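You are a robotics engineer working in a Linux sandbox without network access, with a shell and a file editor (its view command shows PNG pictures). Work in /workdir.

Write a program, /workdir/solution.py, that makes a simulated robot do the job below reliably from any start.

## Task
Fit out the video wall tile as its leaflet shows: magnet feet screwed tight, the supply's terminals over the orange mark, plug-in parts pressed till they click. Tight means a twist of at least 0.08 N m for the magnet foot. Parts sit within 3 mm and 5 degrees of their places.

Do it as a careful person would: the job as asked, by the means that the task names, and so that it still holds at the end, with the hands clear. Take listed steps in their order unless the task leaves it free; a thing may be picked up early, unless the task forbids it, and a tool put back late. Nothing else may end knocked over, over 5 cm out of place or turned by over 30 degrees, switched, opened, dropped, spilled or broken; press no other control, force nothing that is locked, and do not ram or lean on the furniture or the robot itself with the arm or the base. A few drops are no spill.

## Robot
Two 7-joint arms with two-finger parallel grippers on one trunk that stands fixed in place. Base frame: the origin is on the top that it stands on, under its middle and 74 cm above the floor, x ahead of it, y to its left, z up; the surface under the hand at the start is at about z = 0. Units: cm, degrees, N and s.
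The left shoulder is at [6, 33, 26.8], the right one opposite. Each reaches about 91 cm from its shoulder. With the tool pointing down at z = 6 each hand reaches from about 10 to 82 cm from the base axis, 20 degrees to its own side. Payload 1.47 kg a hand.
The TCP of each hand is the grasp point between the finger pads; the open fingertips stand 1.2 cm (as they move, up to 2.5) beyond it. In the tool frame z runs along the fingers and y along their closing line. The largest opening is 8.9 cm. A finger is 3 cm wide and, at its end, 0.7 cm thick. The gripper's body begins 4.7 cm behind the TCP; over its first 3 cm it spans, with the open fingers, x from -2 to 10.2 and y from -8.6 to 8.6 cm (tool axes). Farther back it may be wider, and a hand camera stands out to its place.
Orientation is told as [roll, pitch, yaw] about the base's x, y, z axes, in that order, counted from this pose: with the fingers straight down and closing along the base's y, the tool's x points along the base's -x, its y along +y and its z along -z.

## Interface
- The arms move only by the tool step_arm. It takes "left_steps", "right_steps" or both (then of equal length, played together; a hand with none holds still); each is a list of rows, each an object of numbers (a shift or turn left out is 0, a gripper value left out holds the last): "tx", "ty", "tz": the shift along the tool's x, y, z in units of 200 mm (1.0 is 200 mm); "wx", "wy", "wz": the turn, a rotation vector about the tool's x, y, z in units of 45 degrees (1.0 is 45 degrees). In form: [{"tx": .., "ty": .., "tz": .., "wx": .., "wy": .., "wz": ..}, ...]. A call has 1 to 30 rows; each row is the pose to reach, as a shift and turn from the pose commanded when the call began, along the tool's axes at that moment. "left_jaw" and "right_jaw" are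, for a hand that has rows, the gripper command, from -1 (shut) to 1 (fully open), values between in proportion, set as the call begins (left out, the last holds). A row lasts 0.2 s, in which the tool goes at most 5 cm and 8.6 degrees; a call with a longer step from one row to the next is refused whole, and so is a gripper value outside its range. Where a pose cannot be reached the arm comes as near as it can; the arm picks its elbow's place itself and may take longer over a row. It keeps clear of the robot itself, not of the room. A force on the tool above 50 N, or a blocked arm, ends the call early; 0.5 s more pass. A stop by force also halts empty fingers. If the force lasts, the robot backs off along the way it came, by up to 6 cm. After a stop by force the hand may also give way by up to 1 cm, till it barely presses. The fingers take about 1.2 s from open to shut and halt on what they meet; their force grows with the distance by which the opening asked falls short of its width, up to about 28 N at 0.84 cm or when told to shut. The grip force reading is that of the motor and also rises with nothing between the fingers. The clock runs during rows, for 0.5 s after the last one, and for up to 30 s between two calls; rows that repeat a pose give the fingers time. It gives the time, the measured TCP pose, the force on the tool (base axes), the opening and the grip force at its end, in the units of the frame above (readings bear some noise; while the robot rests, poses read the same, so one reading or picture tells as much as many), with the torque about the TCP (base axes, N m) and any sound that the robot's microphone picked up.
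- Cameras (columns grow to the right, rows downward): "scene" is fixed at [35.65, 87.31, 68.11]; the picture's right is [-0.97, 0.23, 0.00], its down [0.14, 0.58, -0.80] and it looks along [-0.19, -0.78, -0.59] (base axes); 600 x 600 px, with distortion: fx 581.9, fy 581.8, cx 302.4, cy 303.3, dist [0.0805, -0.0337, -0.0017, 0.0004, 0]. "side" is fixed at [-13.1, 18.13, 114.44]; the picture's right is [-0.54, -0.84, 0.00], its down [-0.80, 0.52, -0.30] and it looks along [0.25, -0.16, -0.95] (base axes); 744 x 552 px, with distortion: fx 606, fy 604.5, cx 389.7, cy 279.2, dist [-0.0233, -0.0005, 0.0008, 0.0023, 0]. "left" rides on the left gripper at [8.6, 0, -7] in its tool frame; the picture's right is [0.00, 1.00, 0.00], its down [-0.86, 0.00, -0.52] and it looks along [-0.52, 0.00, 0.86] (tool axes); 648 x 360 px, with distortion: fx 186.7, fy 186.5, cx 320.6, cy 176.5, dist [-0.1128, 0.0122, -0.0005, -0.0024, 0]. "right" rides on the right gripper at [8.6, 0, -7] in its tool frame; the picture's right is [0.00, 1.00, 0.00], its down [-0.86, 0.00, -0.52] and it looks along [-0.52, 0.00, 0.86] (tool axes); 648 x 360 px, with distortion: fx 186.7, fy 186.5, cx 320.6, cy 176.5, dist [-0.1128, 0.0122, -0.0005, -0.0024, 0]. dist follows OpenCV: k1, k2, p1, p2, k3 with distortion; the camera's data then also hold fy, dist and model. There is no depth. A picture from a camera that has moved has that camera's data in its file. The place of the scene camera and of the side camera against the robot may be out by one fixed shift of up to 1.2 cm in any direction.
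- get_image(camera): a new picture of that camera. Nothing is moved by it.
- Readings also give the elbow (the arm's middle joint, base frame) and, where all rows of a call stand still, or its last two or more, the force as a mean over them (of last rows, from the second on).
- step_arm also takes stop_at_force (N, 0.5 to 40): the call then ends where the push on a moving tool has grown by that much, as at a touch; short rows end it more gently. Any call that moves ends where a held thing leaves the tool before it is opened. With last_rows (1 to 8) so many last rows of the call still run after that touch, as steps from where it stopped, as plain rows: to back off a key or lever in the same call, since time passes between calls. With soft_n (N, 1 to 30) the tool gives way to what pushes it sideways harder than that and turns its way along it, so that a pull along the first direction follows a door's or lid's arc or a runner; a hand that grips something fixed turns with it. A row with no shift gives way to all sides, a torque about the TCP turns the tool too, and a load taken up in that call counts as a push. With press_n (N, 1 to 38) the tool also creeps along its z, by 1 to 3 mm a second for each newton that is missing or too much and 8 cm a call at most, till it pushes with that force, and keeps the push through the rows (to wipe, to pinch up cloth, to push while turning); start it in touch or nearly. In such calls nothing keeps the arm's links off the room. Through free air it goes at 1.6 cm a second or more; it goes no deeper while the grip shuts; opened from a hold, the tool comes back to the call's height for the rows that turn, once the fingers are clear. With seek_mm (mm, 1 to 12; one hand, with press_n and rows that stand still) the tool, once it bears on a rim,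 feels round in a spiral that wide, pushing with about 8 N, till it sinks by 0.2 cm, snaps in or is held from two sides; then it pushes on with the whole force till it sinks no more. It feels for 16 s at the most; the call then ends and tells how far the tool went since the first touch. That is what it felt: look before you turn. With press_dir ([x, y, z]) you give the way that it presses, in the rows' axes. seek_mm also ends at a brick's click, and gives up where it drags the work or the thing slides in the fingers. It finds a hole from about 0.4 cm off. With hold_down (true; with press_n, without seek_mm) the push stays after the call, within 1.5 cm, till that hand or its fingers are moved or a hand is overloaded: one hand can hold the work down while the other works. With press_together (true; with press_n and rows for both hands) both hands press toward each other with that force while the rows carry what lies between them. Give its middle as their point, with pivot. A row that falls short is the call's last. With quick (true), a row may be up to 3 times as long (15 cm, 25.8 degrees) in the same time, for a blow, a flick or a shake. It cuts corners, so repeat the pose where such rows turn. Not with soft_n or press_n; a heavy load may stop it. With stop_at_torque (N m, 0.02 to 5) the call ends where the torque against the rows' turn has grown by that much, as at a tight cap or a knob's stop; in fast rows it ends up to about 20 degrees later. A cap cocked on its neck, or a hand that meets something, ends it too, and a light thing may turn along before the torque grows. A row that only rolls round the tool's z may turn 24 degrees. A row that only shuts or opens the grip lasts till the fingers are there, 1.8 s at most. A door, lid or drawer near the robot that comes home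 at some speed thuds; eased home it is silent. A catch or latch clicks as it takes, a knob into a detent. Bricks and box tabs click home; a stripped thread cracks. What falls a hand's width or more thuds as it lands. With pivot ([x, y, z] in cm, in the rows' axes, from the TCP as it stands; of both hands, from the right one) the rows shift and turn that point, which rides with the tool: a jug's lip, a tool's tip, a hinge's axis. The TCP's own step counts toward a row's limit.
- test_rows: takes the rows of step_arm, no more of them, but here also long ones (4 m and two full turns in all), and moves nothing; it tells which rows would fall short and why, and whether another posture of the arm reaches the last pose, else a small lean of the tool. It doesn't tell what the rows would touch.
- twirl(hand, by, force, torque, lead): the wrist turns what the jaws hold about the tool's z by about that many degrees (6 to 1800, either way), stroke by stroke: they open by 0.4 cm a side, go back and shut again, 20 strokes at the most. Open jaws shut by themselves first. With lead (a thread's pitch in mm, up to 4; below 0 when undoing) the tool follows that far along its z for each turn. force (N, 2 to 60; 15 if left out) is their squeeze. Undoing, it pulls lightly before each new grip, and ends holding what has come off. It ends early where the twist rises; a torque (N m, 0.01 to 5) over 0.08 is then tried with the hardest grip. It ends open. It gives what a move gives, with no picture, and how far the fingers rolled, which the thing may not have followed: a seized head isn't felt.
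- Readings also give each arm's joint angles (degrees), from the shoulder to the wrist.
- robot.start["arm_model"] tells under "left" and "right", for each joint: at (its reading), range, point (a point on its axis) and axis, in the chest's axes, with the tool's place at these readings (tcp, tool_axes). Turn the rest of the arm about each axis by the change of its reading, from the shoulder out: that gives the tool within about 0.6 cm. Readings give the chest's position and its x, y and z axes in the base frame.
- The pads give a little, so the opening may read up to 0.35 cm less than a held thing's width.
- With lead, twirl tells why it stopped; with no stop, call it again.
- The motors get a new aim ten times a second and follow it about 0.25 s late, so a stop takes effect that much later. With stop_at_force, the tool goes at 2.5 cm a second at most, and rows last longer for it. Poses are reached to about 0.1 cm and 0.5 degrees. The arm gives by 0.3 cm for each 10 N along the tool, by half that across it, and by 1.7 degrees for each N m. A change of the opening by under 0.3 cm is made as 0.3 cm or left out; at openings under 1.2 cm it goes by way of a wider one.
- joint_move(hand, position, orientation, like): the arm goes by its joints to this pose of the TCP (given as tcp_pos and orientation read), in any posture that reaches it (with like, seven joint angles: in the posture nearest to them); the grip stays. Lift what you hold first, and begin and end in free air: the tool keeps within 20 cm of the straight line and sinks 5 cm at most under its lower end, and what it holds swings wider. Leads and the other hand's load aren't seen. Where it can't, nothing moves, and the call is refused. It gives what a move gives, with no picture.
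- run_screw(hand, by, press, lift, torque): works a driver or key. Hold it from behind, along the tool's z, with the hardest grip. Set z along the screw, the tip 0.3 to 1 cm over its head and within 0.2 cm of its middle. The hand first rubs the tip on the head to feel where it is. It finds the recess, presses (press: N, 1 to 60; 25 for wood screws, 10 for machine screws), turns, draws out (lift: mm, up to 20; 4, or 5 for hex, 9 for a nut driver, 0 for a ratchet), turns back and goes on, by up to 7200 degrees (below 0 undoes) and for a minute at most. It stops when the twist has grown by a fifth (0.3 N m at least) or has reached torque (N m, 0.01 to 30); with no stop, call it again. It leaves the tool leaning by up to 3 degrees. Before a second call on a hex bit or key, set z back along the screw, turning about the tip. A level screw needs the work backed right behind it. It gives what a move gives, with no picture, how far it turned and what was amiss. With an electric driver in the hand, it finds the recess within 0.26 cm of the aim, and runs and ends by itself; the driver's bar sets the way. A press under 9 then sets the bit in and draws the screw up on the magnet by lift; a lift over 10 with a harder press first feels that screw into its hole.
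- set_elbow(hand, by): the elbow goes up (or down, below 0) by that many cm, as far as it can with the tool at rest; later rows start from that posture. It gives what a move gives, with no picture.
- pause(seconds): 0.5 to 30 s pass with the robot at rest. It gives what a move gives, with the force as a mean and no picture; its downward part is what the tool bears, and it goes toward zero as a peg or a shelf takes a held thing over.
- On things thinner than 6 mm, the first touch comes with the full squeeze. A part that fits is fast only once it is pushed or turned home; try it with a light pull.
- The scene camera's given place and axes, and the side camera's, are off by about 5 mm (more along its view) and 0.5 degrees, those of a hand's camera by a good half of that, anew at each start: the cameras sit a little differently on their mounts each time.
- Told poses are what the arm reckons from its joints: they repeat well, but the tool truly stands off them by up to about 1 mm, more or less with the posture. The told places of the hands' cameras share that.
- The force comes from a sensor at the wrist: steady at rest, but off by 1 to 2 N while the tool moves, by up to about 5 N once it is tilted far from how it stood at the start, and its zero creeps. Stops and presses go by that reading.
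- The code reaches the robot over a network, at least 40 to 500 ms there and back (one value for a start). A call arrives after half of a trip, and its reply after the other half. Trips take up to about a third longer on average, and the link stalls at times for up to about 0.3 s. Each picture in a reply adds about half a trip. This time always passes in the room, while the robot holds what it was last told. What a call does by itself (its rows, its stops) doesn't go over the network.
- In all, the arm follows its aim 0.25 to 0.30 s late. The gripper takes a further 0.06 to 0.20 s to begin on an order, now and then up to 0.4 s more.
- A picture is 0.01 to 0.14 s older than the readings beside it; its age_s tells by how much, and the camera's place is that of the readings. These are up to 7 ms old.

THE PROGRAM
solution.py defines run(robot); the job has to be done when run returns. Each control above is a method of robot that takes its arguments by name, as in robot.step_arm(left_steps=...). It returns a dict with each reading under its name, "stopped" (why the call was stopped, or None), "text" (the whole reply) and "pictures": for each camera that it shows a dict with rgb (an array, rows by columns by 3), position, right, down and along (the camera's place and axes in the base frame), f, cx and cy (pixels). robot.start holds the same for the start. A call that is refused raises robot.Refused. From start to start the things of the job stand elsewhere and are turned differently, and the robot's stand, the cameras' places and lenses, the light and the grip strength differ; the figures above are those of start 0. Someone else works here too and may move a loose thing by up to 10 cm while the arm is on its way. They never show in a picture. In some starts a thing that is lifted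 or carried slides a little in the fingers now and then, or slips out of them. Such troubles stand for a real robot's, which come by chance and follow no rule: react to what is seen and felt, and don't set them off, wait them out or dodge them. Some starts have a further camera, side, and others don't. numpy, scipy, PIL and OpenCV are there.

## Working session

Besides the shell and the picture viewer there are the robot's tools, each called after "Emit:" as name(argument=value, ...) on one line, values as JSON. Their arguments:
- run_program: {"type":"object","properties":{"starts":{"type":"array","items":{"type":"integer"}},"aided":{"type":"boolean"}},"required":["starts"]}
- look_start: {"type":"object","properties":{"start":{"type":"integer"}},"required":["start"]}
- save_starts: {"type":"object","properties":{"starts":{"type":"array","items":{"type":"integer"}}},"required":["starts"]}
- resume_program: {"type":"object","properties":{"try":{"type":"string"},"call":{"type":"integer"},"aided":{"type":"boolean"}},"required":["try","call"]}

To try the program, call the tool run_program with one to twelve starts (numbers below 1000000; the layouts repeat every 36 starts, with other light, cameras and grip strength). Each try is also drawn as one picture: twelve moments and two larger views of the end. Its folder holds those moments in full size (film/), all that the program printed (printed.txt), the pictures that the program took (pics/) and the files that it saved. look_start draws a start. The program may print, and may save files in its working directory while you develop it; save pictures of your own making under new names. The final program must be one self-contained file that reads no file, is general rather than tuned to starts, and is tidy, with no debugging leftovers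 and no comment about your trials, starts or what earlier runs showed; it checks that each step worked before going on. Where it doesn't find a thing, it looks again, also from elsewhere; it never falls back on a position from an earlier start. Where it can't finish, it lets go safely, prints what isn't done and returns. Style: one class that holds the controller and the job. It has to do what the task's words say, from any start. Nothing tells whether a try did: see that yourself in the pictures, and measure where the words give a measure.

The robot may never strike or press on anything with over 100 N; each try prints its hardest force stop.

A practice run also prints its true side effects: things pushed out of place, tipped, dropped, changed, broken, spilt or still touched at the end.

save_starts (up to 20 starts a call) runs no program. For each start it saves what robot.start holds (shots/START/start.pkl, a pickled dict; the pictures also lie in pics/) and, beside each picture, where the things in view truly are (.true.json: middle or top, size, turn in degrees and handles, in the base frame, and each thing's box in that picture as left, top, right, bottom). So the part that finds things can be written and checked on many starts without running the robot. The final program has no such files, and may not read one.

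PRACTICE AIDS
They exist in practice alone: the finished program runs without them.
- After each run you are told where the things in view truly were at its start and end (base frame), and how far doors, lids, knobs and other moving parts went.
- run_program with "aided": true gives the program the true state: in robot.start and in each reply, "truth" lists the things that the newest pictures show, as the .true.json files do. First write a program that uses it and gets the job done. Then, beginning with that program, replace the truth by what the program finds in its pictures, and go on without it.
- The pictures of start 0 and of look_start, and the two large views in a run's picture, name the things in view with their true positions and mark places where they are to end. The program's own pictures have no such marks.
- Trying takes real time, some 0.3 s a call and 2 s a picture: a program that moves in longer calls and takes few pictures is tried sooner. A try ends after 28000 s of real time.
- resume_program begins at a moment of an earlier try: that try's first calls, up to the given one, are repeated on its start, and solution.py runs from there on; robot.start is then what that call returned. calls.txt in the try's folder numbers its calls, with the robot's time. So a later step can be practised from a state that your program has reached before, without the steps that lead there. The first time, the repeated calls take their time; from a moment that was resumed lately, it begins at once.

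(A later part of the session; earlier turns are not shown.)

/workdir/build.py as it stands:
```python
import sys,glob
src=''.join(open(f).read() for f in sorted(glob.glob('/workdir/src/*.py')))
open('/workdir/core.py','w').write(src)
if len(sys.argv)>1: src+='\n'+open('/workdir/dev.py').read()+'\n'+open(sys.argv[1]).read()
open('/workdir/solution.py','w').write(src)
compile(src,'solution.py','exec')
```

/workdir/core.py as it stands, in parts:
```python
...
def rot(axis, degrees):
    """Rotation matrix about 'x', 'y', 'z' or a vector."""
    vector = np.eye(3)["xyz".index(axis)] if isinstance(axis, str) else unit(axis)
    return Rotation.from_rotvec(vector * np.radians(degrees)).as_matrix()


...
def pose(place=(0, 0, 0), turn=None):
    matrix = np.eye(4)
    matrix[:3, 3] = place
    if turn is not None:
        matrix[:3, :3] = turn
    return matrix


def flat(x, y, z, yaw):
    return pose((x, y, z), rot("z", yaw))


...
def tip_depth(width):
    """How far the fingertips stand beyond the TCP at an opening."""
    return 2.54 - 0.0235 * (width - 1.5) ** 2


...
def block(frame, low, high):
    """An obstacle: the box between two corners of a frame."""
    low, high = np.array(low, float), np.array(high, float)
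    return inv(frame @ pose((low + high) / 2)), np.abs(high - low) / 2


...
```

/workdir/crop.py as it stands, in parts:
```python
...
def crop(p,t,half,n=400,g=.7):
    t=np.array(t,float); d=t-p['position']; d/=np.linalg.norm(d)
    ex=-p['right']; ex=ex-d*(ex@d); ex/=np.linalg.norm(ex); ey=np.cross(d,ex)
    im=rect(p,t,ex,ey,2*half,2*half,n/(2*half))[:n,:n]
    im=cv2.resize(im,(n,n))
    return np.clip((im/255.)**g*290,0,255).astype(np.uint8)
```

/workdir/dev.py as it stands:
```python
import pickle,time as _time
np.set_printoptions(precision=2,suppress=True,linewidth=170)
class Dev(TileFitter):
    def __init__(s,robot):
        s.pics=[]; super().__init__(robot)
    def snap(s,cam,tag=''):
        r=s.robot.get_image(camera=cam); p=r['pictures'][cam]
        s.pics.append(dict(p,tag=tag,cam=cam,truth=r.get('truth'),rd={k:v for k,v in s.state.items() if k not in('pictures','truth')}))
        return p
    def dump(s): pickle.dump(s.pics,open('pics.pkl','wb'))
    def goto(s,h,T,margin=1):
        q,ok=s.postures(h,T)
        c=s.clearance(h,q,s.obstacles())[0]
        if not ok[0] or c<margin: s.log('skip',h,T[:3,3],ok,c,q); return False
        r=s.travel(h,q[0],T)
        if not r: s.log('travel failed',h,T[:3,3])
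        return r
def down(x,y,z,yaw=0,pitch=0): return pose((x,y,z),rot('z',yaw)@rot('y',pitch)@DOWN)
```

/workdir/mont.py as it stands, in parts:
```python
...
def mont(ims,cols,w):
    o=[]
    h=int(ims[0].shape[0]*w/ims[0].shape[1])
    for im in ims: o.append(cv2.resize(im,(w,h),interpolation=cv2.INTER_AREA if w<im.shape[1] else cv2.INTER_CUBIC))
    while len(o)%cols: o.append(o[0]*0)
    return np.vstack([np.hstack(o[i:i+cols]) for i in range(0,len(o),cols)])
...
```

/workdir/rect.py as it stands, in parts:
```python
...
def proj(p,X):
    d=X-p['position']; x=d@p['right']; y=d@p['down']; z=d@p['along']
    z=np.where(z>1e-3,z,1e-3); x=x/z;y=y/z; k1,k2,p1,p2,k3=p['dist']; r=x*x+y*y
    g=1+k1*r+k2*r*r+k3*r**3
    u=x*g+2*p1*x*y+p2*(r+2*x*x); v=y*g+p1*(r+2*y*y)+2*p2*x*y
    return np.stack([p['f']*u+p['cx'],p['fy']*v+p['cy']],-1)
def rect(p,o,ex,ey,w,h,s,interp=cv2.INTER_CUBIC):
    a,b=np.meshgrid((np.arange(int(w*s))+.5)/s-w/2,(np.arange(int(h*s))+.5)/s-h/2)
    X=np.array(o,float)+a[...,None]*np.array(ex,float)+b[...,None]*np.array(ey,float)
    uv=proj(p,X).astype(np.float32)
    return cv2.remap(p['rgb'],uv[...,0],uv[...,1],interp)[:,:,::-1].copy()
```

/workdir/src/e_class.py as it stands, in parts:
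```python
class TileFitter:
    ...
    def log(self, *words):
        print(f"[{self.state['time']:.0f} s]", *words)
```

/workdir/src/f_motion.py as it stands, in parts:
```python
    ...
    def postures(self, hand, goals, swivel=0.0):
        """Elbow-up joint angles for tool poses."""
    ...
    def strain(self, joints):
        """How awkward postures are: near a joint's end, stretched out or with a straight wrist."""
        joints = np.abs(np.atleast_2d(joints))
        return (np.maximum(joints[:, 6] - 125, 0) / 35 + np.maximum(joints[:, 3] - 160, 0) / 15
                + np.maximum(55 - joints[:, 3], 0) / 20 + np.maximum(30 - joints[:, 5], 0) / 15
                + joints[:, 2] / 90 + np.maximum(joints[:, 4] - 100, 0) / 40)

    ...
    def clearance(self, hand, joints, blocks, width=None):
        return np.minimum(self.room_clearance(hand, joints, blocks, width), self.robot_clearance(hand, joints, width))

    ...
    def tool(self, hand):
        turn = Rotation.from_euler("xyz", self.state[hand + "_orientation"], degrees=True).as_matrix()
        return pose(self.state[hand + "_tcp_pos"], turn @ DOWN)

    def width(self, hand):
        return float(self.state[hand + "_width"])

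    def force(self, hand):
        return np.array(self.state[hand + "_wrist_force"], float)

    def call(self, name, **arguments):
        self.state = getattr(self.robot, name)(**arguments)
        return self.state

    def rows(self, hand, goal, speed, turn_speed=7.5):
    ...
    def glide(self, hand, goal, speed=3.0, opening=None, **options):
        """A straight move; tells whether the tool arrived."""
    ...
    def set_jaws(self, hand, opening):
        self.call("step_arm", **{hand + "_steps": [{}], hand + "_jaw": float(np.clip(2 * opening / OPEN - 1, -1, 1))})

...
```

```bash
cd /workdir && cat job.py lay.py rect.py crop.py mont.py show.py tilefit.py && ls runs runs/005_start0 start0/pics shots/0 shots/0/pics && cat shots/0/pics/*scene*.true.json | head -60
```

```text
class J(Dev):
    def obstacles(s):
        T=flat(31.5,-4,0,0)
        return [block(np.eye(4),(-99,-200,-9),(200,200,0)),block(T,(36.5,-200,0),(50,200,200)),block(T,(-14,-14,0),(14,14,3.6)),
                block(T@pose((15.5,0,0),rot('y',30)),(0,-22,0),(12,22,31)),block(T,(-20,58,0),(40,120,26))]
    def park(s,h): pass
def run(robot):
    s=J(robot)
    s.goto('left',down(20,65,35,60))
    h='right'
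    for u,v in((-6,-6),(-6,6),(6,6),(6,-6)):
        for yaw in(20,110,200,290):
            t=np.array([31.5+u,-4+v,0])+rot('z',yaw)@[3,0,0]
            if s.goto(h,down(t[0],t[1],8.5,yaw)): s.call('pause',seconds=.5); s.snap(h)
    s.set_jaws(h,0)
    for name,u,v,yaw in(('table',-18,0,90),('floor',7,0,90),('boss',-10.2,-9.9,90),('rim',0,-12.6,180),('hub',1.1,0,90),('conn',-10.3,-4.5,90),('cradle',-5.4,-7.3,180),('guide',1.1,-6.3,180),('lock',0,-10.3,180),('hs',7.1,-4.3,90),('pin',10.7,-5.2,90),('fix',-13.2,-10.5,90)):
        T=down(31.5+u,-4+v,8,yaw)
        if s.goto(h,T):
            s.glide(h,down(31.5+u,-4+v,6.6,yaw))
            s.glide(h,down(31.5+u,-4+v,2.3,yaw),speed=.16,stop_at_force=2)
            s.call('pause',seconds=.5); print(name,s.tool(h)[2,3]-2.47,s.force(h)); s.glide(h,T)
    s.dump()
import json,glob,pickle,sys,numpy as np,cv2
def layout(s):
    th={}
    for f in glob.glob(f'/workdir/shots/{s}/pics/*.true.json'):
        for t in json.load(open(f))['things']: th[(t['name'],tuple(t['centre']))]=t
    return list(th.values())
if __name__=='__main__':
  from collections import Counter
  C=Counter()
  for s in range(36):
    L=layout(s); parts='power hub magnet_f locating side carrying receiving'
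    ex=[(t['name'],t['centre'][:2],t['yaw']) for t in L if t['name'] in('tile leaflet','video wall tile','lock holder','magnet holder') or not any(t['name'].startswith(p.replace('_',' ')) for p in parts.split())]
    odd=[(t['name'],t['tilt'],t['foot_top_z']) for t in L if (t['name'],t['tilt'],t['foot_top_z'][0]) not in [(n,0,0) for n in('power supply','hub cover','magnet foot','power inlet','power outlet','hub board','receiving card','tile leaflet','lock holder','magnet holder')]+[(n,90,0) for n in('locating pin','side lock','carrying handle')] and t['name']!='video wall tile']
    for t in L: C[(t['name'],tuple(t['size']))]+=1
    print(s,len(L),ex,odd)
  print(C)
def tile_xy(s):
    for t in layout(s):
        c=t['centre']
        if t['name']=='video wall tile': return np.array(c[:2])
        if t['name']=='lock holder': return np.array(c[:2])+[-7,-27]
        if t['name']=='tile leaflet': return np.array([round((c[0]-25.9-31.5)/5)*5+31.5,round((c[1]+4)/5)*5-4])
    return {29:np.array([36.5,-44.]),33:np.array([36.5,1.])}[s]
import pickle,sys,cv2,numpy as np
def proj(p,X):
    d=X-p['position']; x=d@p['right']; y=d@p['down']; z=d@p['along']
    z=np.where(z>1e-3,z,1e-3); x=x/z;y=y/z; k1,k2,p1,p2,k3=p['dist']; r=x*x+y*y
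    g=1+k1*r+k2*r*r+k3*r**3
    u=x*g+2*p1*x*y+p2*(r+2*x*x); v=y*g+p1*(r+2*y*y)+2*p2*x*y
    return np.stack([p['f']*u+p['cx'],p['fy']*v+p['cy']],-1)
def rect(p,o,ex,ey,w,h,s,interp=cv2.INTER_CUBIC):
    a,b=np.meshgrid((np.arange(int(w*s))+.5)/s-w/2,(np.arange(int(h*s))+.5)/s-h/2)
    X=np.array(o,float)+a[...,None]*np.array(ex,float)+b[...,None]*np.array(ey,float)
    uv=proj(p,X).astype(np.float32)
    return cv2.remap(p['rgb'],uv[...,0],uv[...,1],interp)[:,:,::-1].copy()
from rect import *
from mont import mont
def crop(p,t,half,n=400,g=.7):
    t=np.array(t,float); d=t-p['position']; d/=np.linalg.norm(d)
    ex=-p['right']; ex=ex-d*(ex@d); ex/=np.linalg.norm(ex); ey=np.cross(d,ex)
    im=rect(p,t,ex,ey,2*half,2*half,n/(2*half))[:n,:n]
    im=cv2.resize(im,(n,n))
    return np.clip((im/255.)**g*290,0,255).astype(np.uint8)
import pickle,cv2,numpy as np
def mont(ims,cols,w):
    o=[]
    h=int(ims[0].shape[0]*w/ims[0].shape[1])
    for im in ims: o.append(cv2.resize(im,(w,h),interpolation=cv2.INTER_AREA if w<im.shape[1] else cv2.INTER_CUBIC))
    while len(o)%cols: o.append(o[0]*0)
    return np.vstack([np.hstack(o[i:i+cols]) for i in range(0,len(o),cols)])
if __name__=='__main__':
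  for cam in('scene','side'):
    ims=[]
    for s in range(12):
        d=pickle.load(open(f'shots/{s}/start.pkl','rb'))
        im=d['pictures'][cam]['rgb'][:,:,::-1].copy()
        cv2.putText(im,str(s),(10,40),0,1.3,(0,255,255),3)
        ims.append(im)
    cv2.imwrite(f'v/m_{cam}.png',mont(ims,4,450))
import pickle,sys,cv2,numpy as np
from mont import mont
P=pickle.load(open(sys.argv[1]+'/pics.pkl','rb'))
idx=eval(sys.argv[2]); cols=int(sys.argv[3]); w=int(sys.argv[4])
ims=[]
for i in idx:
    im=P[i]['rgb'][:,:,::-1]
    if P[i]['cam'] in('left','right'): im=im[::-1,::-1]
    im=im.copy(); cv2.putText(im,f"{i} {P[i]['tag']}",(5,20),0,.6,(0,255,255),1); ims.append(im)
cv2.imwrite('v/a.png',mont(ims,cols,w))
import pickle,sys
exec(open('src/a_head.py').read())
from rect import proj
from scipy.optimize import least_squares
np.set_printoptions(precision=3,suppress=True,linewidth=160)
P=pickle.load(open('runs/009_start0/pics.pkl','rb'))+pickle.load(open('runs/004_start0/pics.pkl','rb'))[13:]+pickle.load(open('runs/005_start0/pics.pkl','rb'))[:4]
def tool(p):
    s=p['rd'];h=p['cam'];return pose(s[h+'_tcp_pos'],Rotation.from_euler('xyz',s[h+'_orientation'],degrees=True).as_matrix()@DOWN)
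def cam(p,mode): 
    if mode: return tool(p)@pose((8.65,0,-7.1),axes((0,1,0),(-.5175,0,.8557)))
    return pose(p['position'],np.c_[p['right'],p['down'],p['along']])
def view(p,T): return dict(p,position=T[:3,3],right=T[:3,0],down=T[:3,1],along=T[:3,2])
W=np.ones(3)/3**.5;B=unit([-1,0,1.3]);Y=unit([1,.3,-1.3])
# name, shape, u,v,hu,hv,z, w, mirror u
F=[('boss','r',10.2,10.2,1.05,1.05,3.4,W,1),('bosshole','c',10.2,10.2,.3,.3,3.4,-W,1),('pin','r',10.7,5.2,.95,.95,3.4,Y,0),('pinhole','c',10.7,5.2,.35,.35,3.4,-W,0),('hub','r',1.3,0,2.15,5.25,3,W,0),('slot','r',1.3,3.9,1.7,.25,3,-W,0),
('conn','r',-10.2,4.6,1.55,1.55,3.4,W,0),('connhole','c',-10.2,4.6,.95,1,3.4,-W,0),('mark','r',-5.3,-6.1,1.9,.6,2.4,unit([1,0,-1]),0),('hhole','r',7,4.4,.58,.58,3.4,-W,0),('lhole','r',0,10.2,1.3,.5,3.4,-W,0)]
def samples(x):
    X=[];N=[];Wv=[];I=[]
    for i,(f,(u,v,hu,hv,z)) in enumerate(zip(F,x.reshape(-1,5))):
        if f[3]==0: v=0
        for su in((1,-1) if f[8] else(1,)):
          for sv in((1,-1) if f[3] and f[0]!='mark' else(1,)):
            if f[1]=='c': a=np.linspace(0,2*np.pi,12,endpoint=False); n=np.c_[np.cos(a),np.sin(a)]; q=n*hu
            else:
                q=[];n=[]
                for s in(1,-1):
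                    for t in np.linspace(-.7,.7,2+int(f[5]*2)): q.append((s*hu,t*hv));n.append((s,0))
                    for t in np.linspace(-.7,.7,2+int(f[4]*2)): q.append((t*hu,s*hv));n.append((0,s))
                q=np.array(q);n=np.array(n)
            X.append(np.c_[q+(u*su,v*sv),np.full(len(q),z)]);N.append(np.c_[n,np.zeros(len(n))]);Wv+=[B if f[0] in('conn',) and sv>0 else f[7]]*len(q);I+=[i]*len(q)
    return np.vstack(X)+(31.5,-4,0),np.vstack(N),np.array(Wv),np.array(I)
for mode in(0,1):
  x=np.r_[np.zeros(6),np.array([f[2:7] for f in F]).ravel()];x0=x.copy()
  for it,r in enumerate((3,2,2)):
    X,N,Wv,I=samples(x[6:]);M=[]
    for p in P:
        v=view(p,cam(p,mode)@twist(x[:6]));uv=proj(v,X);t=unit(proj(v,X+.01*np.cross((0,0,1),N))-uv);n=t[:,::-1]*(1,-1);n*=np.sign((n*(proj(v,X+.01*N)-uv)).sum(1))[:,None]
        s=np.arange(-r-.5,r+.6,.5);g=(uv[:,None]+n[:,None]*s[:,None]).astype(np.float32)
        c=(cv2.remap(cv2.GaussianBlur(p['rgb'].astype(np.float32),(0,0),.6),g[...,0],g[...,1],cv2.INTER_CUBIC)*Wv[:,None]).sum(2)
        d=c[:,:-2]-c[:,2:];k=d.argmax(1);ok=(k>0)&(k<d.shape[1]-1);k=np.clip(k,1,d.shape[1]-2);a,b,cc=(d[np.arange(len(k)),k+j] for j in(-1,0,1))
        off=s[k+1]+.25*(a-cc)/np.minimum(a-2*b+cc,-1e-6);ok&=(b>5)&(uv[:,1]>5)&(uv[:,1]<290)&(abs(uv[:,0]-320)<250)&((uv[:,1]<195)|(abs(uv[:,0]-320)<62))
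        M.append((ok,(uv+n*off[:,None])[ok],n[ok]))
    def res(x):
        X=samples(x[6:])[0]
        return np.concatenate([((proj(view(p,cam(p,mode)@twist(x[:6])),X[ok])-m)*n).sum(1) for p,(ok,m,n) in zip(P,M)]+[(x-x0)*.05,(x[10]-3.4,)*100])
    o=least_squares(res,x,loss='cauchy',f_scale=.3,max_nfev=15);x=o.x
  print('mode',mode,'median res',np.median(abs(o.fun)),x[:3],np.degrees(x[3:6]))
  k=np.cumsum([m[0].sum() for m in M]); print([round(float(np.median(abs(a))),2) for a in np.split(o.fun,k)[:-1]])
  for f,a in zip(F,x[6:].reshape(-1,5)): print('  ',f[0],a)
  if mode==0: pickle.dump([view(p,cam(p,mode)@twist(x[:6])) for p in P],open('v/tileviews.pkl','wb'))
runs:
002_start1
004_start0
005_start0
006_start0
007_start0
008_start0
009_start0

runs/005_start0:
calls.txt
film
film.png
pics
pics.pkl
printed.txt
solution.py

shots/0:
pics
start.pkl

shots/0/pics:
000_left.json
000_left.png
000_left.true.json
000_right.json
000_right.png
000_right.true.json
000_scene.json
000_scene.png
000_scene.true.json
000_side.json
000_side.png
000_side.true.json

start0/pics:
000_left.json
000_left.png
000_right.json
000_right.png
000_scene.json
000_scene.png
000_side.json
000_side.png
{"time_s": 0.0, "things": [{"name": "power supply", "centre": [3.6, -16.5, 1.5], "size": [14.0, 4.4, 2.9], "yaw": 55.0, "tilt": 0, "foot_top_z": [0.0, 2.9], "box": [317, 226, 355, 271]}, {"name": "hub cover", "centre": [27.8, -31.1, 1.5], "size": [12.9, 5.8, 3.0], "yaw": -95.0, "tilt": 0, "foot_top_z": [0.0, 3.0], "box": [205, 208, 230, 249]}, {"name": "magnet foot", "centre": [54.5, 21.3, 1.2], "size": [2.0, 2.0, 2.3], "yaw": -119.0, "tilt": 0, "foot_top_z": [0.0, 2.3], "box": [69, 407, 86, 423]}, {"name": "magnet foot", "centre": [8.3, 16.2, 1.2], "size": [2.0, 2.0, 2.3], "yaw": -174.0, "tilt": 0, "foot_top_z":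 [0.0, 2.3], "box": [358, 339, 371, 353]}, {"name": "magnet foot", "centre": [29.8, 23.0, 1.2], "size": [2.0, 2.0, 2.3], "yaw": -123.0, "tilt": 0, "foot_top_z": [0.0, 2.3], "box": [238, 387, 252, 402]}, {"name": "magnet foot", "centre": [13.2, 16.2, 1.2], "size": [2.0, 2.0, 2.3], "yaw": -156.0, "tilt": 0, "foot_top_z": [0.0, 2.3], "box": [331, 344, 343, 358]}, {"name": "locating pin", "centre": [17.2, 34.8, 0.7], "size": [1.3, 1.3, 2.9], "yaw": 54.0, "tilt": 90, "foot_top_z": [0.0, 1.3], "box": [339, 434, 351, 451]}, {"name": "locating pin", "centre": [10.6, 24.3, 0.7], "size": [1.3, 1.3, 2.9], "yaw": -157.0, "tilt": 90, "foot_top_z": [0.0, 1.3], "box": [358, 379, 374, 390]}, {"name": "side lock", "centre": [46.0, 33.7, 0.8], "size": [1.6, 5.4, 2.1], "yaw": -79.0, "tilt": 90, "foot_top_z": [0.0, 1.6], "box": [117, 464, 160, 491]}, {"name": "side lock", "centre": [13.2, 1.1, 0.8], "size": [1.6, 5.4, 2.1], "yaw": -3.0, "tilt": 90, "foot_top_z": [0.0, 1.6], "box": [308, 291, 323, 314]}, {"name": "power inlet", "centre": [39.2, -37.2, 1.4], "size": [2.6, 2.6, 2.8], "yaw": -96.0, "tilt": 0, "foot_top_z": [0.0, 2.8], "box": [169, 213, 171, 226]}, {"name": "power outlet", "centre": [40.0, -26.7, 1.4], "size": [2.6, 2.6, 2.8], "yaw": 93.0, "tilt": 0, "foot_top_z": [0.0, 2.8]}, {"name": "carrying handle", "centre": [34.1, 34.1, 0.7], "size": [10.4, 1.4, 4.2], "yaw": -15.0, "tilt": 90, "foot_top_z": [0.0, 1.4], "box": [188, 445, 266, 476]}, {"name": "hub board", "centre": [60.3, -36.9, 0.9], "size": [10.8, 4.6, 1.7], "yaw": -52.0, "tilt": 0, "foot_top_z": [0.0, 1.7]}, {"name": "receiving card", "centre": [38.5, -48.6, 0.8], "size": [6.8, 3.6, 1.5], "yaw": 37.0, "tilt": 0, "foot_top_z": [0.0, 1.5]}, {"name": "tile leaflet", "centre": [57.1, -3.9, 13.3], "size": [42.0, 19.3, 26.5],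 "yaw": -90.0, "tilt": 0, "foot_top_z": [0.0, 26.5], "box": [-2, 141, 128, 416]}]}
```

View /workdir/start0/pics/000_side.png

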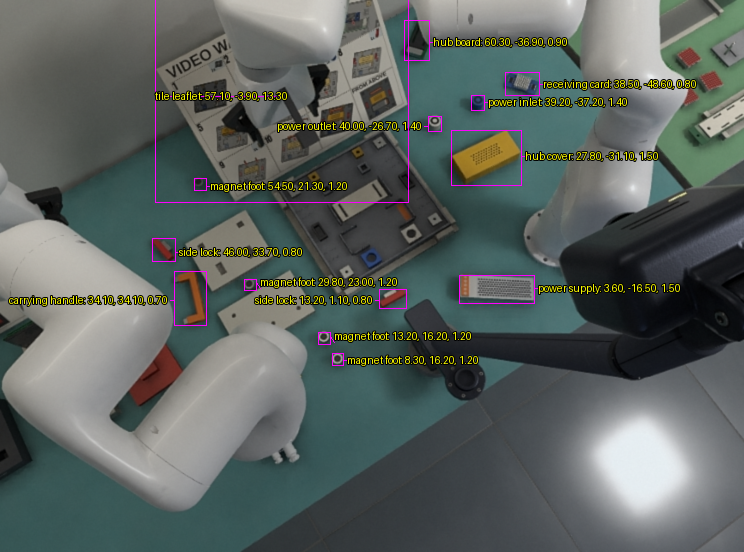

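```bash
cd /workdir && ls v && python3 - <<'E'
import pickle
for r in ('004','005'):
    P=pickle.load(open(f'runs/{r}_start0/pics.pkl','rb'))
    for i,p in enumerate(P): print(r,i,p['cam'],p['tag'],p['position'].round(1),p['along'].round(2))
E
```

```text
a.png
m_scene.png
m_side.png
tileviews.pkl
004 0 right  [27.2 -4.  35.1] [ 0.52  0.   -0.86]
004 1 right  [45.9 10.  28.8] [ 0.87  0.   -0.5 ]
004 2 right  [46.   1.  28.9] [ 0.87  0.   -0.5 ]
004 3 right  [45.9 -9.  28.9] [ 0.87  0.   -0.5 ]
004 4 right  [ 46.  -18.   28.9] [ 0.87  0.   -0.5 ]
004 5 right  [ 41.4 -18.1  20.9] [ 0.87  0.   -0.5 ]
004 6 right  [41.4 -9.1 20.9] [ 0.87  0.   -0.5 ]
004 7 right  [41.4  0.9 20.9] [ 0.87  0.   -0.5 ]
004 8 right  [41.4  9.9 20.9] [ 0.87  0.   -0.5 ]
004 9 right  [37.9  9.9 14.8] [ 0.87  0.   -0.5 ]
004 10 right  [37.8  0.9 14.9] [ 0.87  0.   -0.5 ]
004 11 right  [37.9 -9.2 14.9] [ 0.87  0.   -0.5 ]
004 12 right  [ 37.8 -18.1  14.8] [ 0.87  0.   -0.5 ]
004 13 right  [30.9 -4.1 24.1] [ 0.11  0.   -0.99]
004 14 right  [ 36.9 -10.1  17.2] [ 0.11 -0.   -0.99]
004 15 right  [ 24.9 -10.   17.1] [ 0.11 -0.   -0.99]
004 16 right  [24.9  2.1 17.2] [ 0.11 -0.   -0.99]
004 17 right  [36.8  2.  17.1] [ 0.11 -0.   -0.99]
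005 0 right boss [11.8  6.2 14. ] [ 0.52 -0.   -0.86]
005 1 right white [11.8 -9.3 14. ] [ 0.52 -0.   -0.86]
005 2 right locksock [22.3  6.2 14. ] [ 0.52 -0.   -0.86]
005 3 right hub [23.4 -8.4 14.1] [ 0.52 -0.   -0.86]
005 4 right cover [ 26.6 -31.1  14.1] [ 0.52 -0.   -0.86]
005 5 right cover [ 18.2 -31.1  13.9] [ 0.52 -0.   -0.86]
005 6 right inlet [ 38.  -37.2  14. ] [ 0.52 -0.   -0.86]
005 7 right inlet [ 29.6 -37.2  13.7] [ 0.52 -0.   -0.86]
005 8 right outlet [ 38.8 -26.8  14. ] [ 0.51  0.   -0.86]
005 9 right outlet [ 30.4 -26.7  13.7] [ 0.52 -0.   -0.86]
005 10 right card [ 37.3 -48.7  13.4] [ 0.52 -0.   -0.86]
005 11 right card [ 28.8 -48.6  13.1] [ 0.52 -0.   -0.85]
005 12 right board [ 55.7 -37.   17.9] [ 0.51  0.   -0.86]
005 13 right board [ 50.6 -37.   13.2] [ 0.51 -0.   -0.86]
005 14 left lock [44.9 33.8 13.3] [ 0.52 -0.   -0.85]
005 15 left lock [36.4 33.8 13. ] [ 0.52 -0.   -0.85]
005 16 left handle [33.  34.1 13.2] [ 0.52  0.   -0.86]
005 17 left handle [24.5 34.2 12.9] [ 0.52 -0.   -0.85]
005 18 left foot [28.7 23.  13.7] [ 0.52 -0.   -0.86]
005 19 left foot [20.2 23.1 13.4] [ 0.52 -0.   -0.85]
005 20 left pin [21.9 34.9 13.2] [ 0.52 -0.   -0.86]
005 21 left pin [17.7 34.9 13. ] [ 0.52 -0.   -0.85]
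005 22 left lockholder [39.  20.9 16. ] [ 0.28  0.   -0.96]
005 23 left footholder [24.5 21.  16. ] [ 0.28  0.   -0.96]
```

```bash
cd /workdir && python3 - <<'E'
from crop import *
P=pickle.load(open('runs/005_start0/pics.pkl','rb'))
pos={'cover':(27.8,-31.1,1.5,8),'inlet':(39.2,-37.2,1.4,3),'outlet':(40,-26.7,1.4,3),'card':(38.5,-48.6,.8,4.5),'board':(60.3,-36.9,.9,6.5),'lock':(46,33.7,.8,3.5),'handle':(34.1,34.1,.7,6.5),'foot':(29.8,23,1.2,2.5),'pin':(17.2,34.8,.7,2.5)}
ims=[]
for p in P[4:22]:
    t=pos[p['tag']]; im=crop(p,t[:3],t[3],300); cv2.putText(im,p['tag'],(5,20),0,.6,(0,255,255),1); ims.append(im)
cv2.imwrite('v/a.png',mont(ims,6,300))
E
```

```text
(no output)
```

View /workdir/v/a.png

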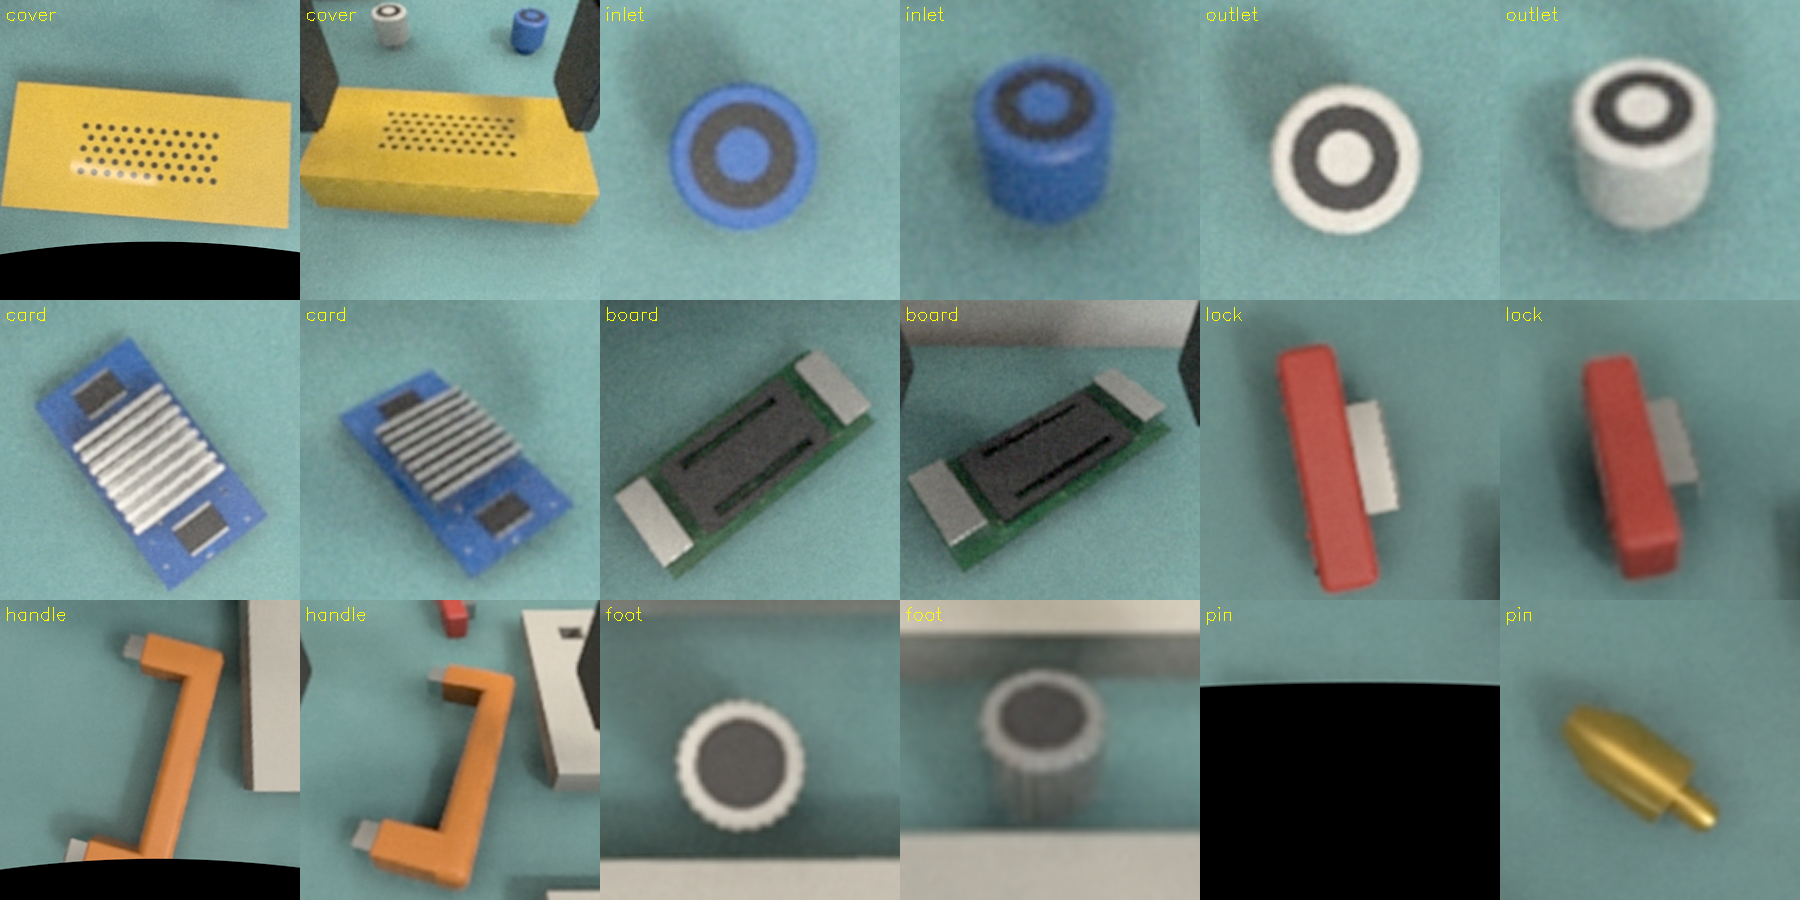

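```bash
cd /workdir && python3 - <<'E'
from crop import *
P=pickle.load(open('v/tileviews.pkl','rb'))
p=P[15]
a=rect(p,(31.5,-4,3.4),(0,-1,0),(-1,0,0),28,28,30)
Q=pickle.load(open('runs/004_start0/pics.pkl','rb'))
p=Q[0]
up=np.array([.5,0,.866]);o=np.array([47.4,-4,0])+up*15.3
acc=0;ws=0
for p in Q[1:13]:
    im=rect(p,o,(0,-1,0),-up,42,31,27).astype(float)
    aa,bb=np.meshgrid((np.arange(im.shape[1])+.5)/27-21,(np.arange(im.shape[0])+.5)/27-15.5)
    X=o+aa[...,None]*np.array([0,-1,0])-bb[...,None]*up
    uv=proj(p,X)
    w=np.exp(-((uv[...,0]-320)**2+(uv[...,1]-150)**2)/800.)+1e-200
    acc=acc+im*w[...,None];ws=ws+w
b=(acc/ws[...,None]).clip(0,255).astype(np.uint8)
b=cv2.resize(b,(int(b.shape[1]*840/b.shape[0]),840))
cv2.imwrite('v/a.png',np.hstack([a,b]))
E
```

```text
(no output)
```

View /workdir/v/a.png

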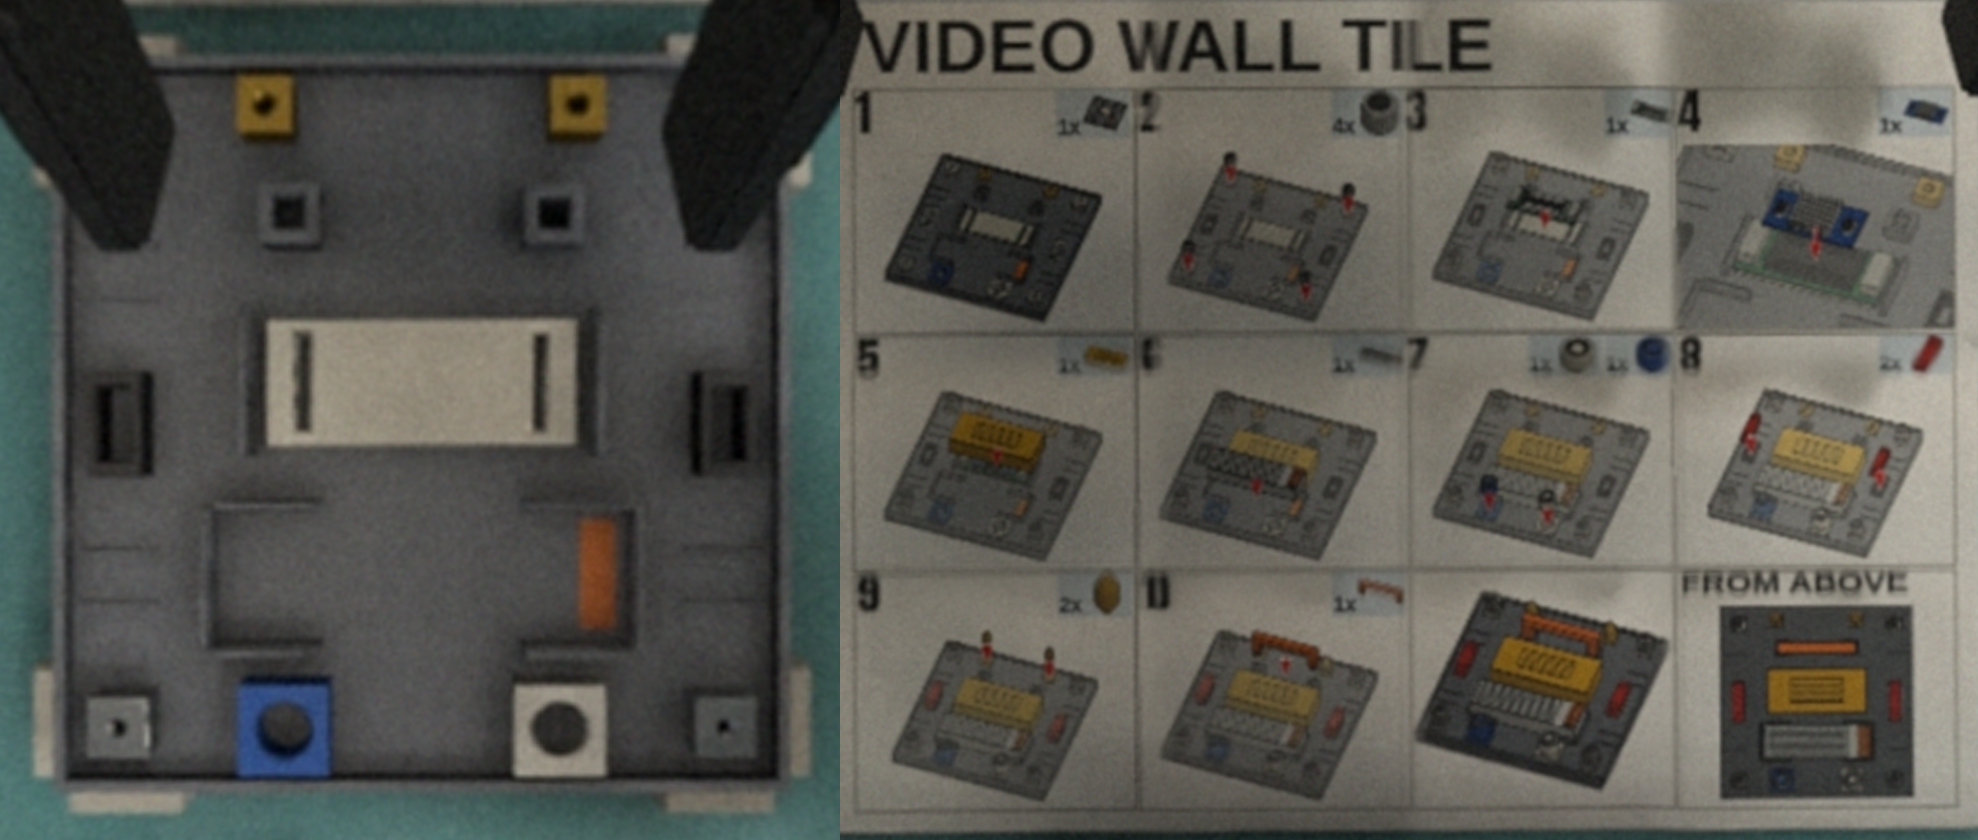

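```bash
cd /workdir && python3 - <<'E'
import re
s=open('src/f_motion.py').read()
s=s.replace('''        self.state = getattr(self.robot, name)(**arguments)
        return self.state
''','''        self.state = getattr(self.robot, name)(**arguments)
        return self.state
''')
open('src/f_motion.py','w').write(s)
d=open('dev.py').read()
d=d.replace("    def dump(s)","""    verbose=False
    def call(s,name,**a):
        r=super().call(name,**a)
        if r['stopped'] or s.verbose:
            h=a.get('hand') or ('left' if 'left_steps' in a else 'right')
            s.log('  >',name,h,{k:v for k,v in a.items() if not k.endswith('steps') and k not in('hand','like','position','orientation')},'tcp',s.tool(h)[:3,3],'F',s.force(h),'M',np.array(r[h+'_moment']),'w',s.width(h),'|',r['stopped'],'|',{k:v for k,v in r.items() if not k.startswith(('left_','right_','chest')) and k not in('time','text','stopped','pictures','truth')})
        return r
    def dump(s)""")
open('dev.py','w').write(d)
E
cat > job.py <<'E'
class J(Dev):
    def obstacles(s):
        T=flat(31.5,-4,0,0)
        return [block(np.eye(4),(-99,-200,-9),(200,200,0)),block(T,(36.5,-200,0),(50,200,200)),block(T,(-14,-14,0),(14,14,5.5)),
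                block(T@pose((15.5,0,0),rot('y',30)),(0,-22,0),(12,22,31)),block(T,(-20,58,0),(40,120,26))]
    def park(s,h): pass
    def best(s,h,x,y,z,yaws):
        Ts=np.array([down(x,y,z,a) for a in yaws]); q,ok=s.postures(h,Ts)
        c=s.clearance(h,q,s.obstacles(),4)
        sc=s.strain(q)+100*~ok+100*(c<0)
        return yaws[int(np.argmin(sc))]
    def pick(s,h,x,y,yaws,w,tip):
        z=tip+tip_depth(w); a=s.best(h,x,y,z+3,yaws)
        s.set_jaws(h,w+1.6)
        s.goto(h,down(x,y,z+8,a)); s.glide(h,down(x,y,z,a),1.5); s.call('pause',seconds=.5); s.snap(h,'pre'); s.set_jaws(h,0)
        s.log('grip',s.width(h),s.state[h+'_gripper_force'],s.force(h),s.tool(h)[:3,3]-(x,y,z))
        s.glide(h,down(x,y,z+9,a),2); s.snap(h,'held')
    def put(s,h,u,v,yaws,w,tip,bottom,n=12):
        x,y=31.5+u,-4+v; z=bottom+tip+tip_depth(w); a=s.best(h,x,y,z+3,yaws)
        s.goto(h,down(x,y,z+7,a)); s.glide(h,down(x,y,z+1.4,a),1.5); s.snap(h,'above')
        s.verbose=True
        s.log('expect z',z)
        s.glide(h,down(x,y,z-.3,a),.15,stop_at_force=3)
        r=s.call('step_arm',**{h+'_steps':[{}]*6},press_n=n,seek_mm=4); print(r['text'][:900])
        s.snap(h,'in'); s.verbose=False
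        return x,y,z,a
    def away(s,h,w):
        s.set_jaws(h,w+.8); s.glide(h,pose((0,0,9))@s.tool(h),2); s.snap(h,'after')
def run(robot):
    s=J(robot)
    try:
        s.goto('right',down(25,-60,35,-60))
        s.pick('left',29.8,23,[0,180],2,1.05)
        x,y,z,a=s.put('left',-10.1,10.1,[0,45,90,135,180,225,270,315],2,1.05,2.6,8)
        s.verbose=True
        r=s.call('twirl',hand='left',by=1500,force=15,torque=.12,lead=1); print(r['text'][:900])
        s.verbose=False
        s.away('left',2)
        s.goto('left',down(20,65,35,60))
        h='right'
        s.pick(h,60.3,-36.9,[-52,128],4.6,.2); s.put(h,1.4,0,[90,-90],4.6,.2,2.5,30); s.away(h,4.6)
        s.pick(h,38.5,-48.6,[37,217],3.6,.2); s.put(h,1.4,0,[90,-90],3.6,.2,3.3,30); s.away(h,3.6)
        s.pick(h,27.8,-31.1,[-95,85],5.8,1.4); s.put(h,1.4,0,[90,-90],5.8,1.4,2.4,30); s.away(h,5.8)
        s.pick(h,40,-26.7,[0,45,90,135,180,225,270,315],2.6,1.1); s.put(h,-10.2,-4.6,[0,180],2.6,1.1,2.6,30); s.away(h,2.6)
    finally: s.dump()
E
python3 build.py job.py
```

```text
(no output)
```

Emit:
run_program(starts=[0], aided=true)

```text
start 0: the program ran to its end; ended at 238 s after 86 calls; force stops 2, the hardest at 50 N; side effects: none; picture: runs/010_start0/film.png
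truly, at the start (base frame, cm): power supply middle [3.6, -16.5, 1.5], turned 55.0 degrees; hub cover middle [27.8, -31.1, 1.5], turned -95.0 degrees; magnet foot middle [54.5, 21.3, 1.2], turned -119.0 degrees; magnet foot middle [8.3, 16.2, 1.2], turned -174.0 degrees; magnet foot middle [29.8, 23.0, 1.2], turned -123.0 degrees; magnet foot middle [13.2, 16.2, 1.2], turned -156.0 degrees; locating pin middle [17.2, 34.8, 0.7], turned 54.0 degrees; locating pin middle [10.6, 24.3, 0.7], turned -157.0 degrees; side lock middle [46.0, 33.7, 0.8], turned -79.0 degrees; side lock middle [13.2, 1.1, 0.8], turned -3.0 degrees; power inlet middle [39.2, -37.2, 1.4], turned -96.0 degrees; power outlet middle [40.0, -26.7, 1.4], turned 93.0 degrees; carrying handle middle [34.1, 34.1, 0.7], turned -15.0 degrees; hub board middle [60.3, -36.9, 0.9], turned -52.0 degrees; receiving card middle [38.5, -48.6, 0.8], turned 37.0 degrees; tile leaflet middle [57.1, -3.9, 13.3], turned -90.0 degrees
truly, at the end (base frame, cm): power supply middle [3.6, -16.5, 1.5], turned 55.0 degrees; hub cover middle [32.9, -4.1, 3.9], turned 89.0 degrees; magnet foot middle [54.5, 21.3, 1.2], turned -119.0 degrees; magnet foot middle [8.3, 16.2, 1.2], turned -174.0 degrees; magnet foot middle [21.4, 6.1, 4.1], turned -168.0 degrees; magnet foot middle [13.2, 16.2, 1.2], turned -156.0 degrees; locating pin middle [17.2, 34.8, 0.7], turned 54.0 degrees; locating pin middle [10.6, 24.3, 0.7], turned -157.0 degrees; side lock middle [46.0, 33.7, 0.8], turned -79.0 degrees; side lock middle [13.2, 1.1, 0.8], turned -3.0 degrees; power inlet middle [39.2, -37.2, 1.4], turned -96.0 degrees; power outlet middle [21.3, -8.6, 4.1], turned -41.0 degrees; carrying handle middle [34.1, 34.1, 0.7], turned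 -15.0 degrees; hub board middle [60.3, -36.9, 0.9], turned -52.0 degrees; receiving card middle [33.1, -4.0, 3.8], turned -91.0 degrees; video wall tile middle [31.5, -4.0, 2.2], turned -90.0 degrees
0]
right_width: 5.85
right_gripper_force: 27.5
right_joint angles: [42.2, 4.8, 5.3, 143.4, -2.7, 32.7, -39.1]
right_elbow: [11.3, -27.5, 55.61]
right joints allow a turn about the tool's z of: [210.0, -140.0]
the right tool went since the first touch: [-0.08, 0.03, -0.16]
chest position: [-0.0, -0.01, 26.8]
chest axes: [[1.0, 0.0, 0.0001], [0.0, 1.0, 0.0], [-0.0001, 0.0, 1.0]]
stops so far
[217 s] grip 2.6 28.1 [-0.2  0.2 -0.2] [ 0.  0. -0.]
[224 s] expect z 6.211565
[226 s]   > step_arm right {'stop_at_force': 3} tcp [21.35 -8.57  6.91] F [ 0.   0.  -0.3] M [-0.01  0.02  0.01] w 2.6 | stopped in row 7 (right hand): the force on the tool changed by as much as was asked; the commanded pose now lies on the row's line, as far along as the tool got | {"right joints allow a turn about the tool's z of": [160.0, -280.0], 'stops so far': '2, the hardest at 50 N', 'stopped in row 7 (right hand)': "the force on the tool changed by as much as was asked; the commanded pose now lies on the row's line, as far along as the tool got"}
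[235 s]   > step_arm right {'press_n': 30, 'seek_mm': 4} tcp [21.26 -8.49  6.34] F [ 0.1 -1.2  0.4] M [0.02 0.05 0.  ] w 2.6 | stopped in row 6 (right hand): it sank and bears again, or is held from two sides; the commanded pose is now the measured one | {"right joints allow a turn about the tool's z of": [160.0, -280.0], 'the right tool went since the first touch': [-0.03, 0.07, -0.44], 'stops so far': '2, the hardest at 50 N', 'stopped in row 6 (right hand)': 'it sank and bears again, or is held from two sides; the commanded pose is now the measured one'}
time: 234.6
left_tcp_pos: [21.51, 6.13, 15.53]
left_orientation: [-0.7, -0.6, -44.7]
left_wrist_force: [0.1, 0.0, -0.3]
left_mean force: [0.04, -0.05, -0.32]
left_moment: [-0.02, 0.04, 0.0]
left_width: 2.97
left_gripper_force: 0.1
left_joint angles: [62.7, -26.9, -3.0, 155.3, -1.1, 50.8, -164.1]
left_elbow: [2.29, 40.7, 55.32]
right_tcp_pos: [21.26, -8.49, 6.34]
right_orientation: [1.5, 0.1, -179.4]
right_wrist_force: [0.1, -1.2, 0.4]
right_mean force: [-0.05, -0.99, 10.46]
right_moment: [0.02, 0.05, 0.0]
right_width: 2.6
right_gripper_force: 27.9
right_joint angles: [54.3, -15.2, 4.7, 163.9, 0.7, 32.5, 57.6]
right_elbow: [4.1, -34.91, 56.5]
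right joints allow a turn about the tool's z of: [160.0, -280.0]
the right tool went since the first touch: [-0.03, 0.07, -0.44]
chest position: [-0.0, -0.01, 26.8]
chest axes: [[1.0, 0.0, 0.0], [0.0, 1.0, 0.0], [0.0, 0.0, 1.0]]
stops so far: 2, the
```

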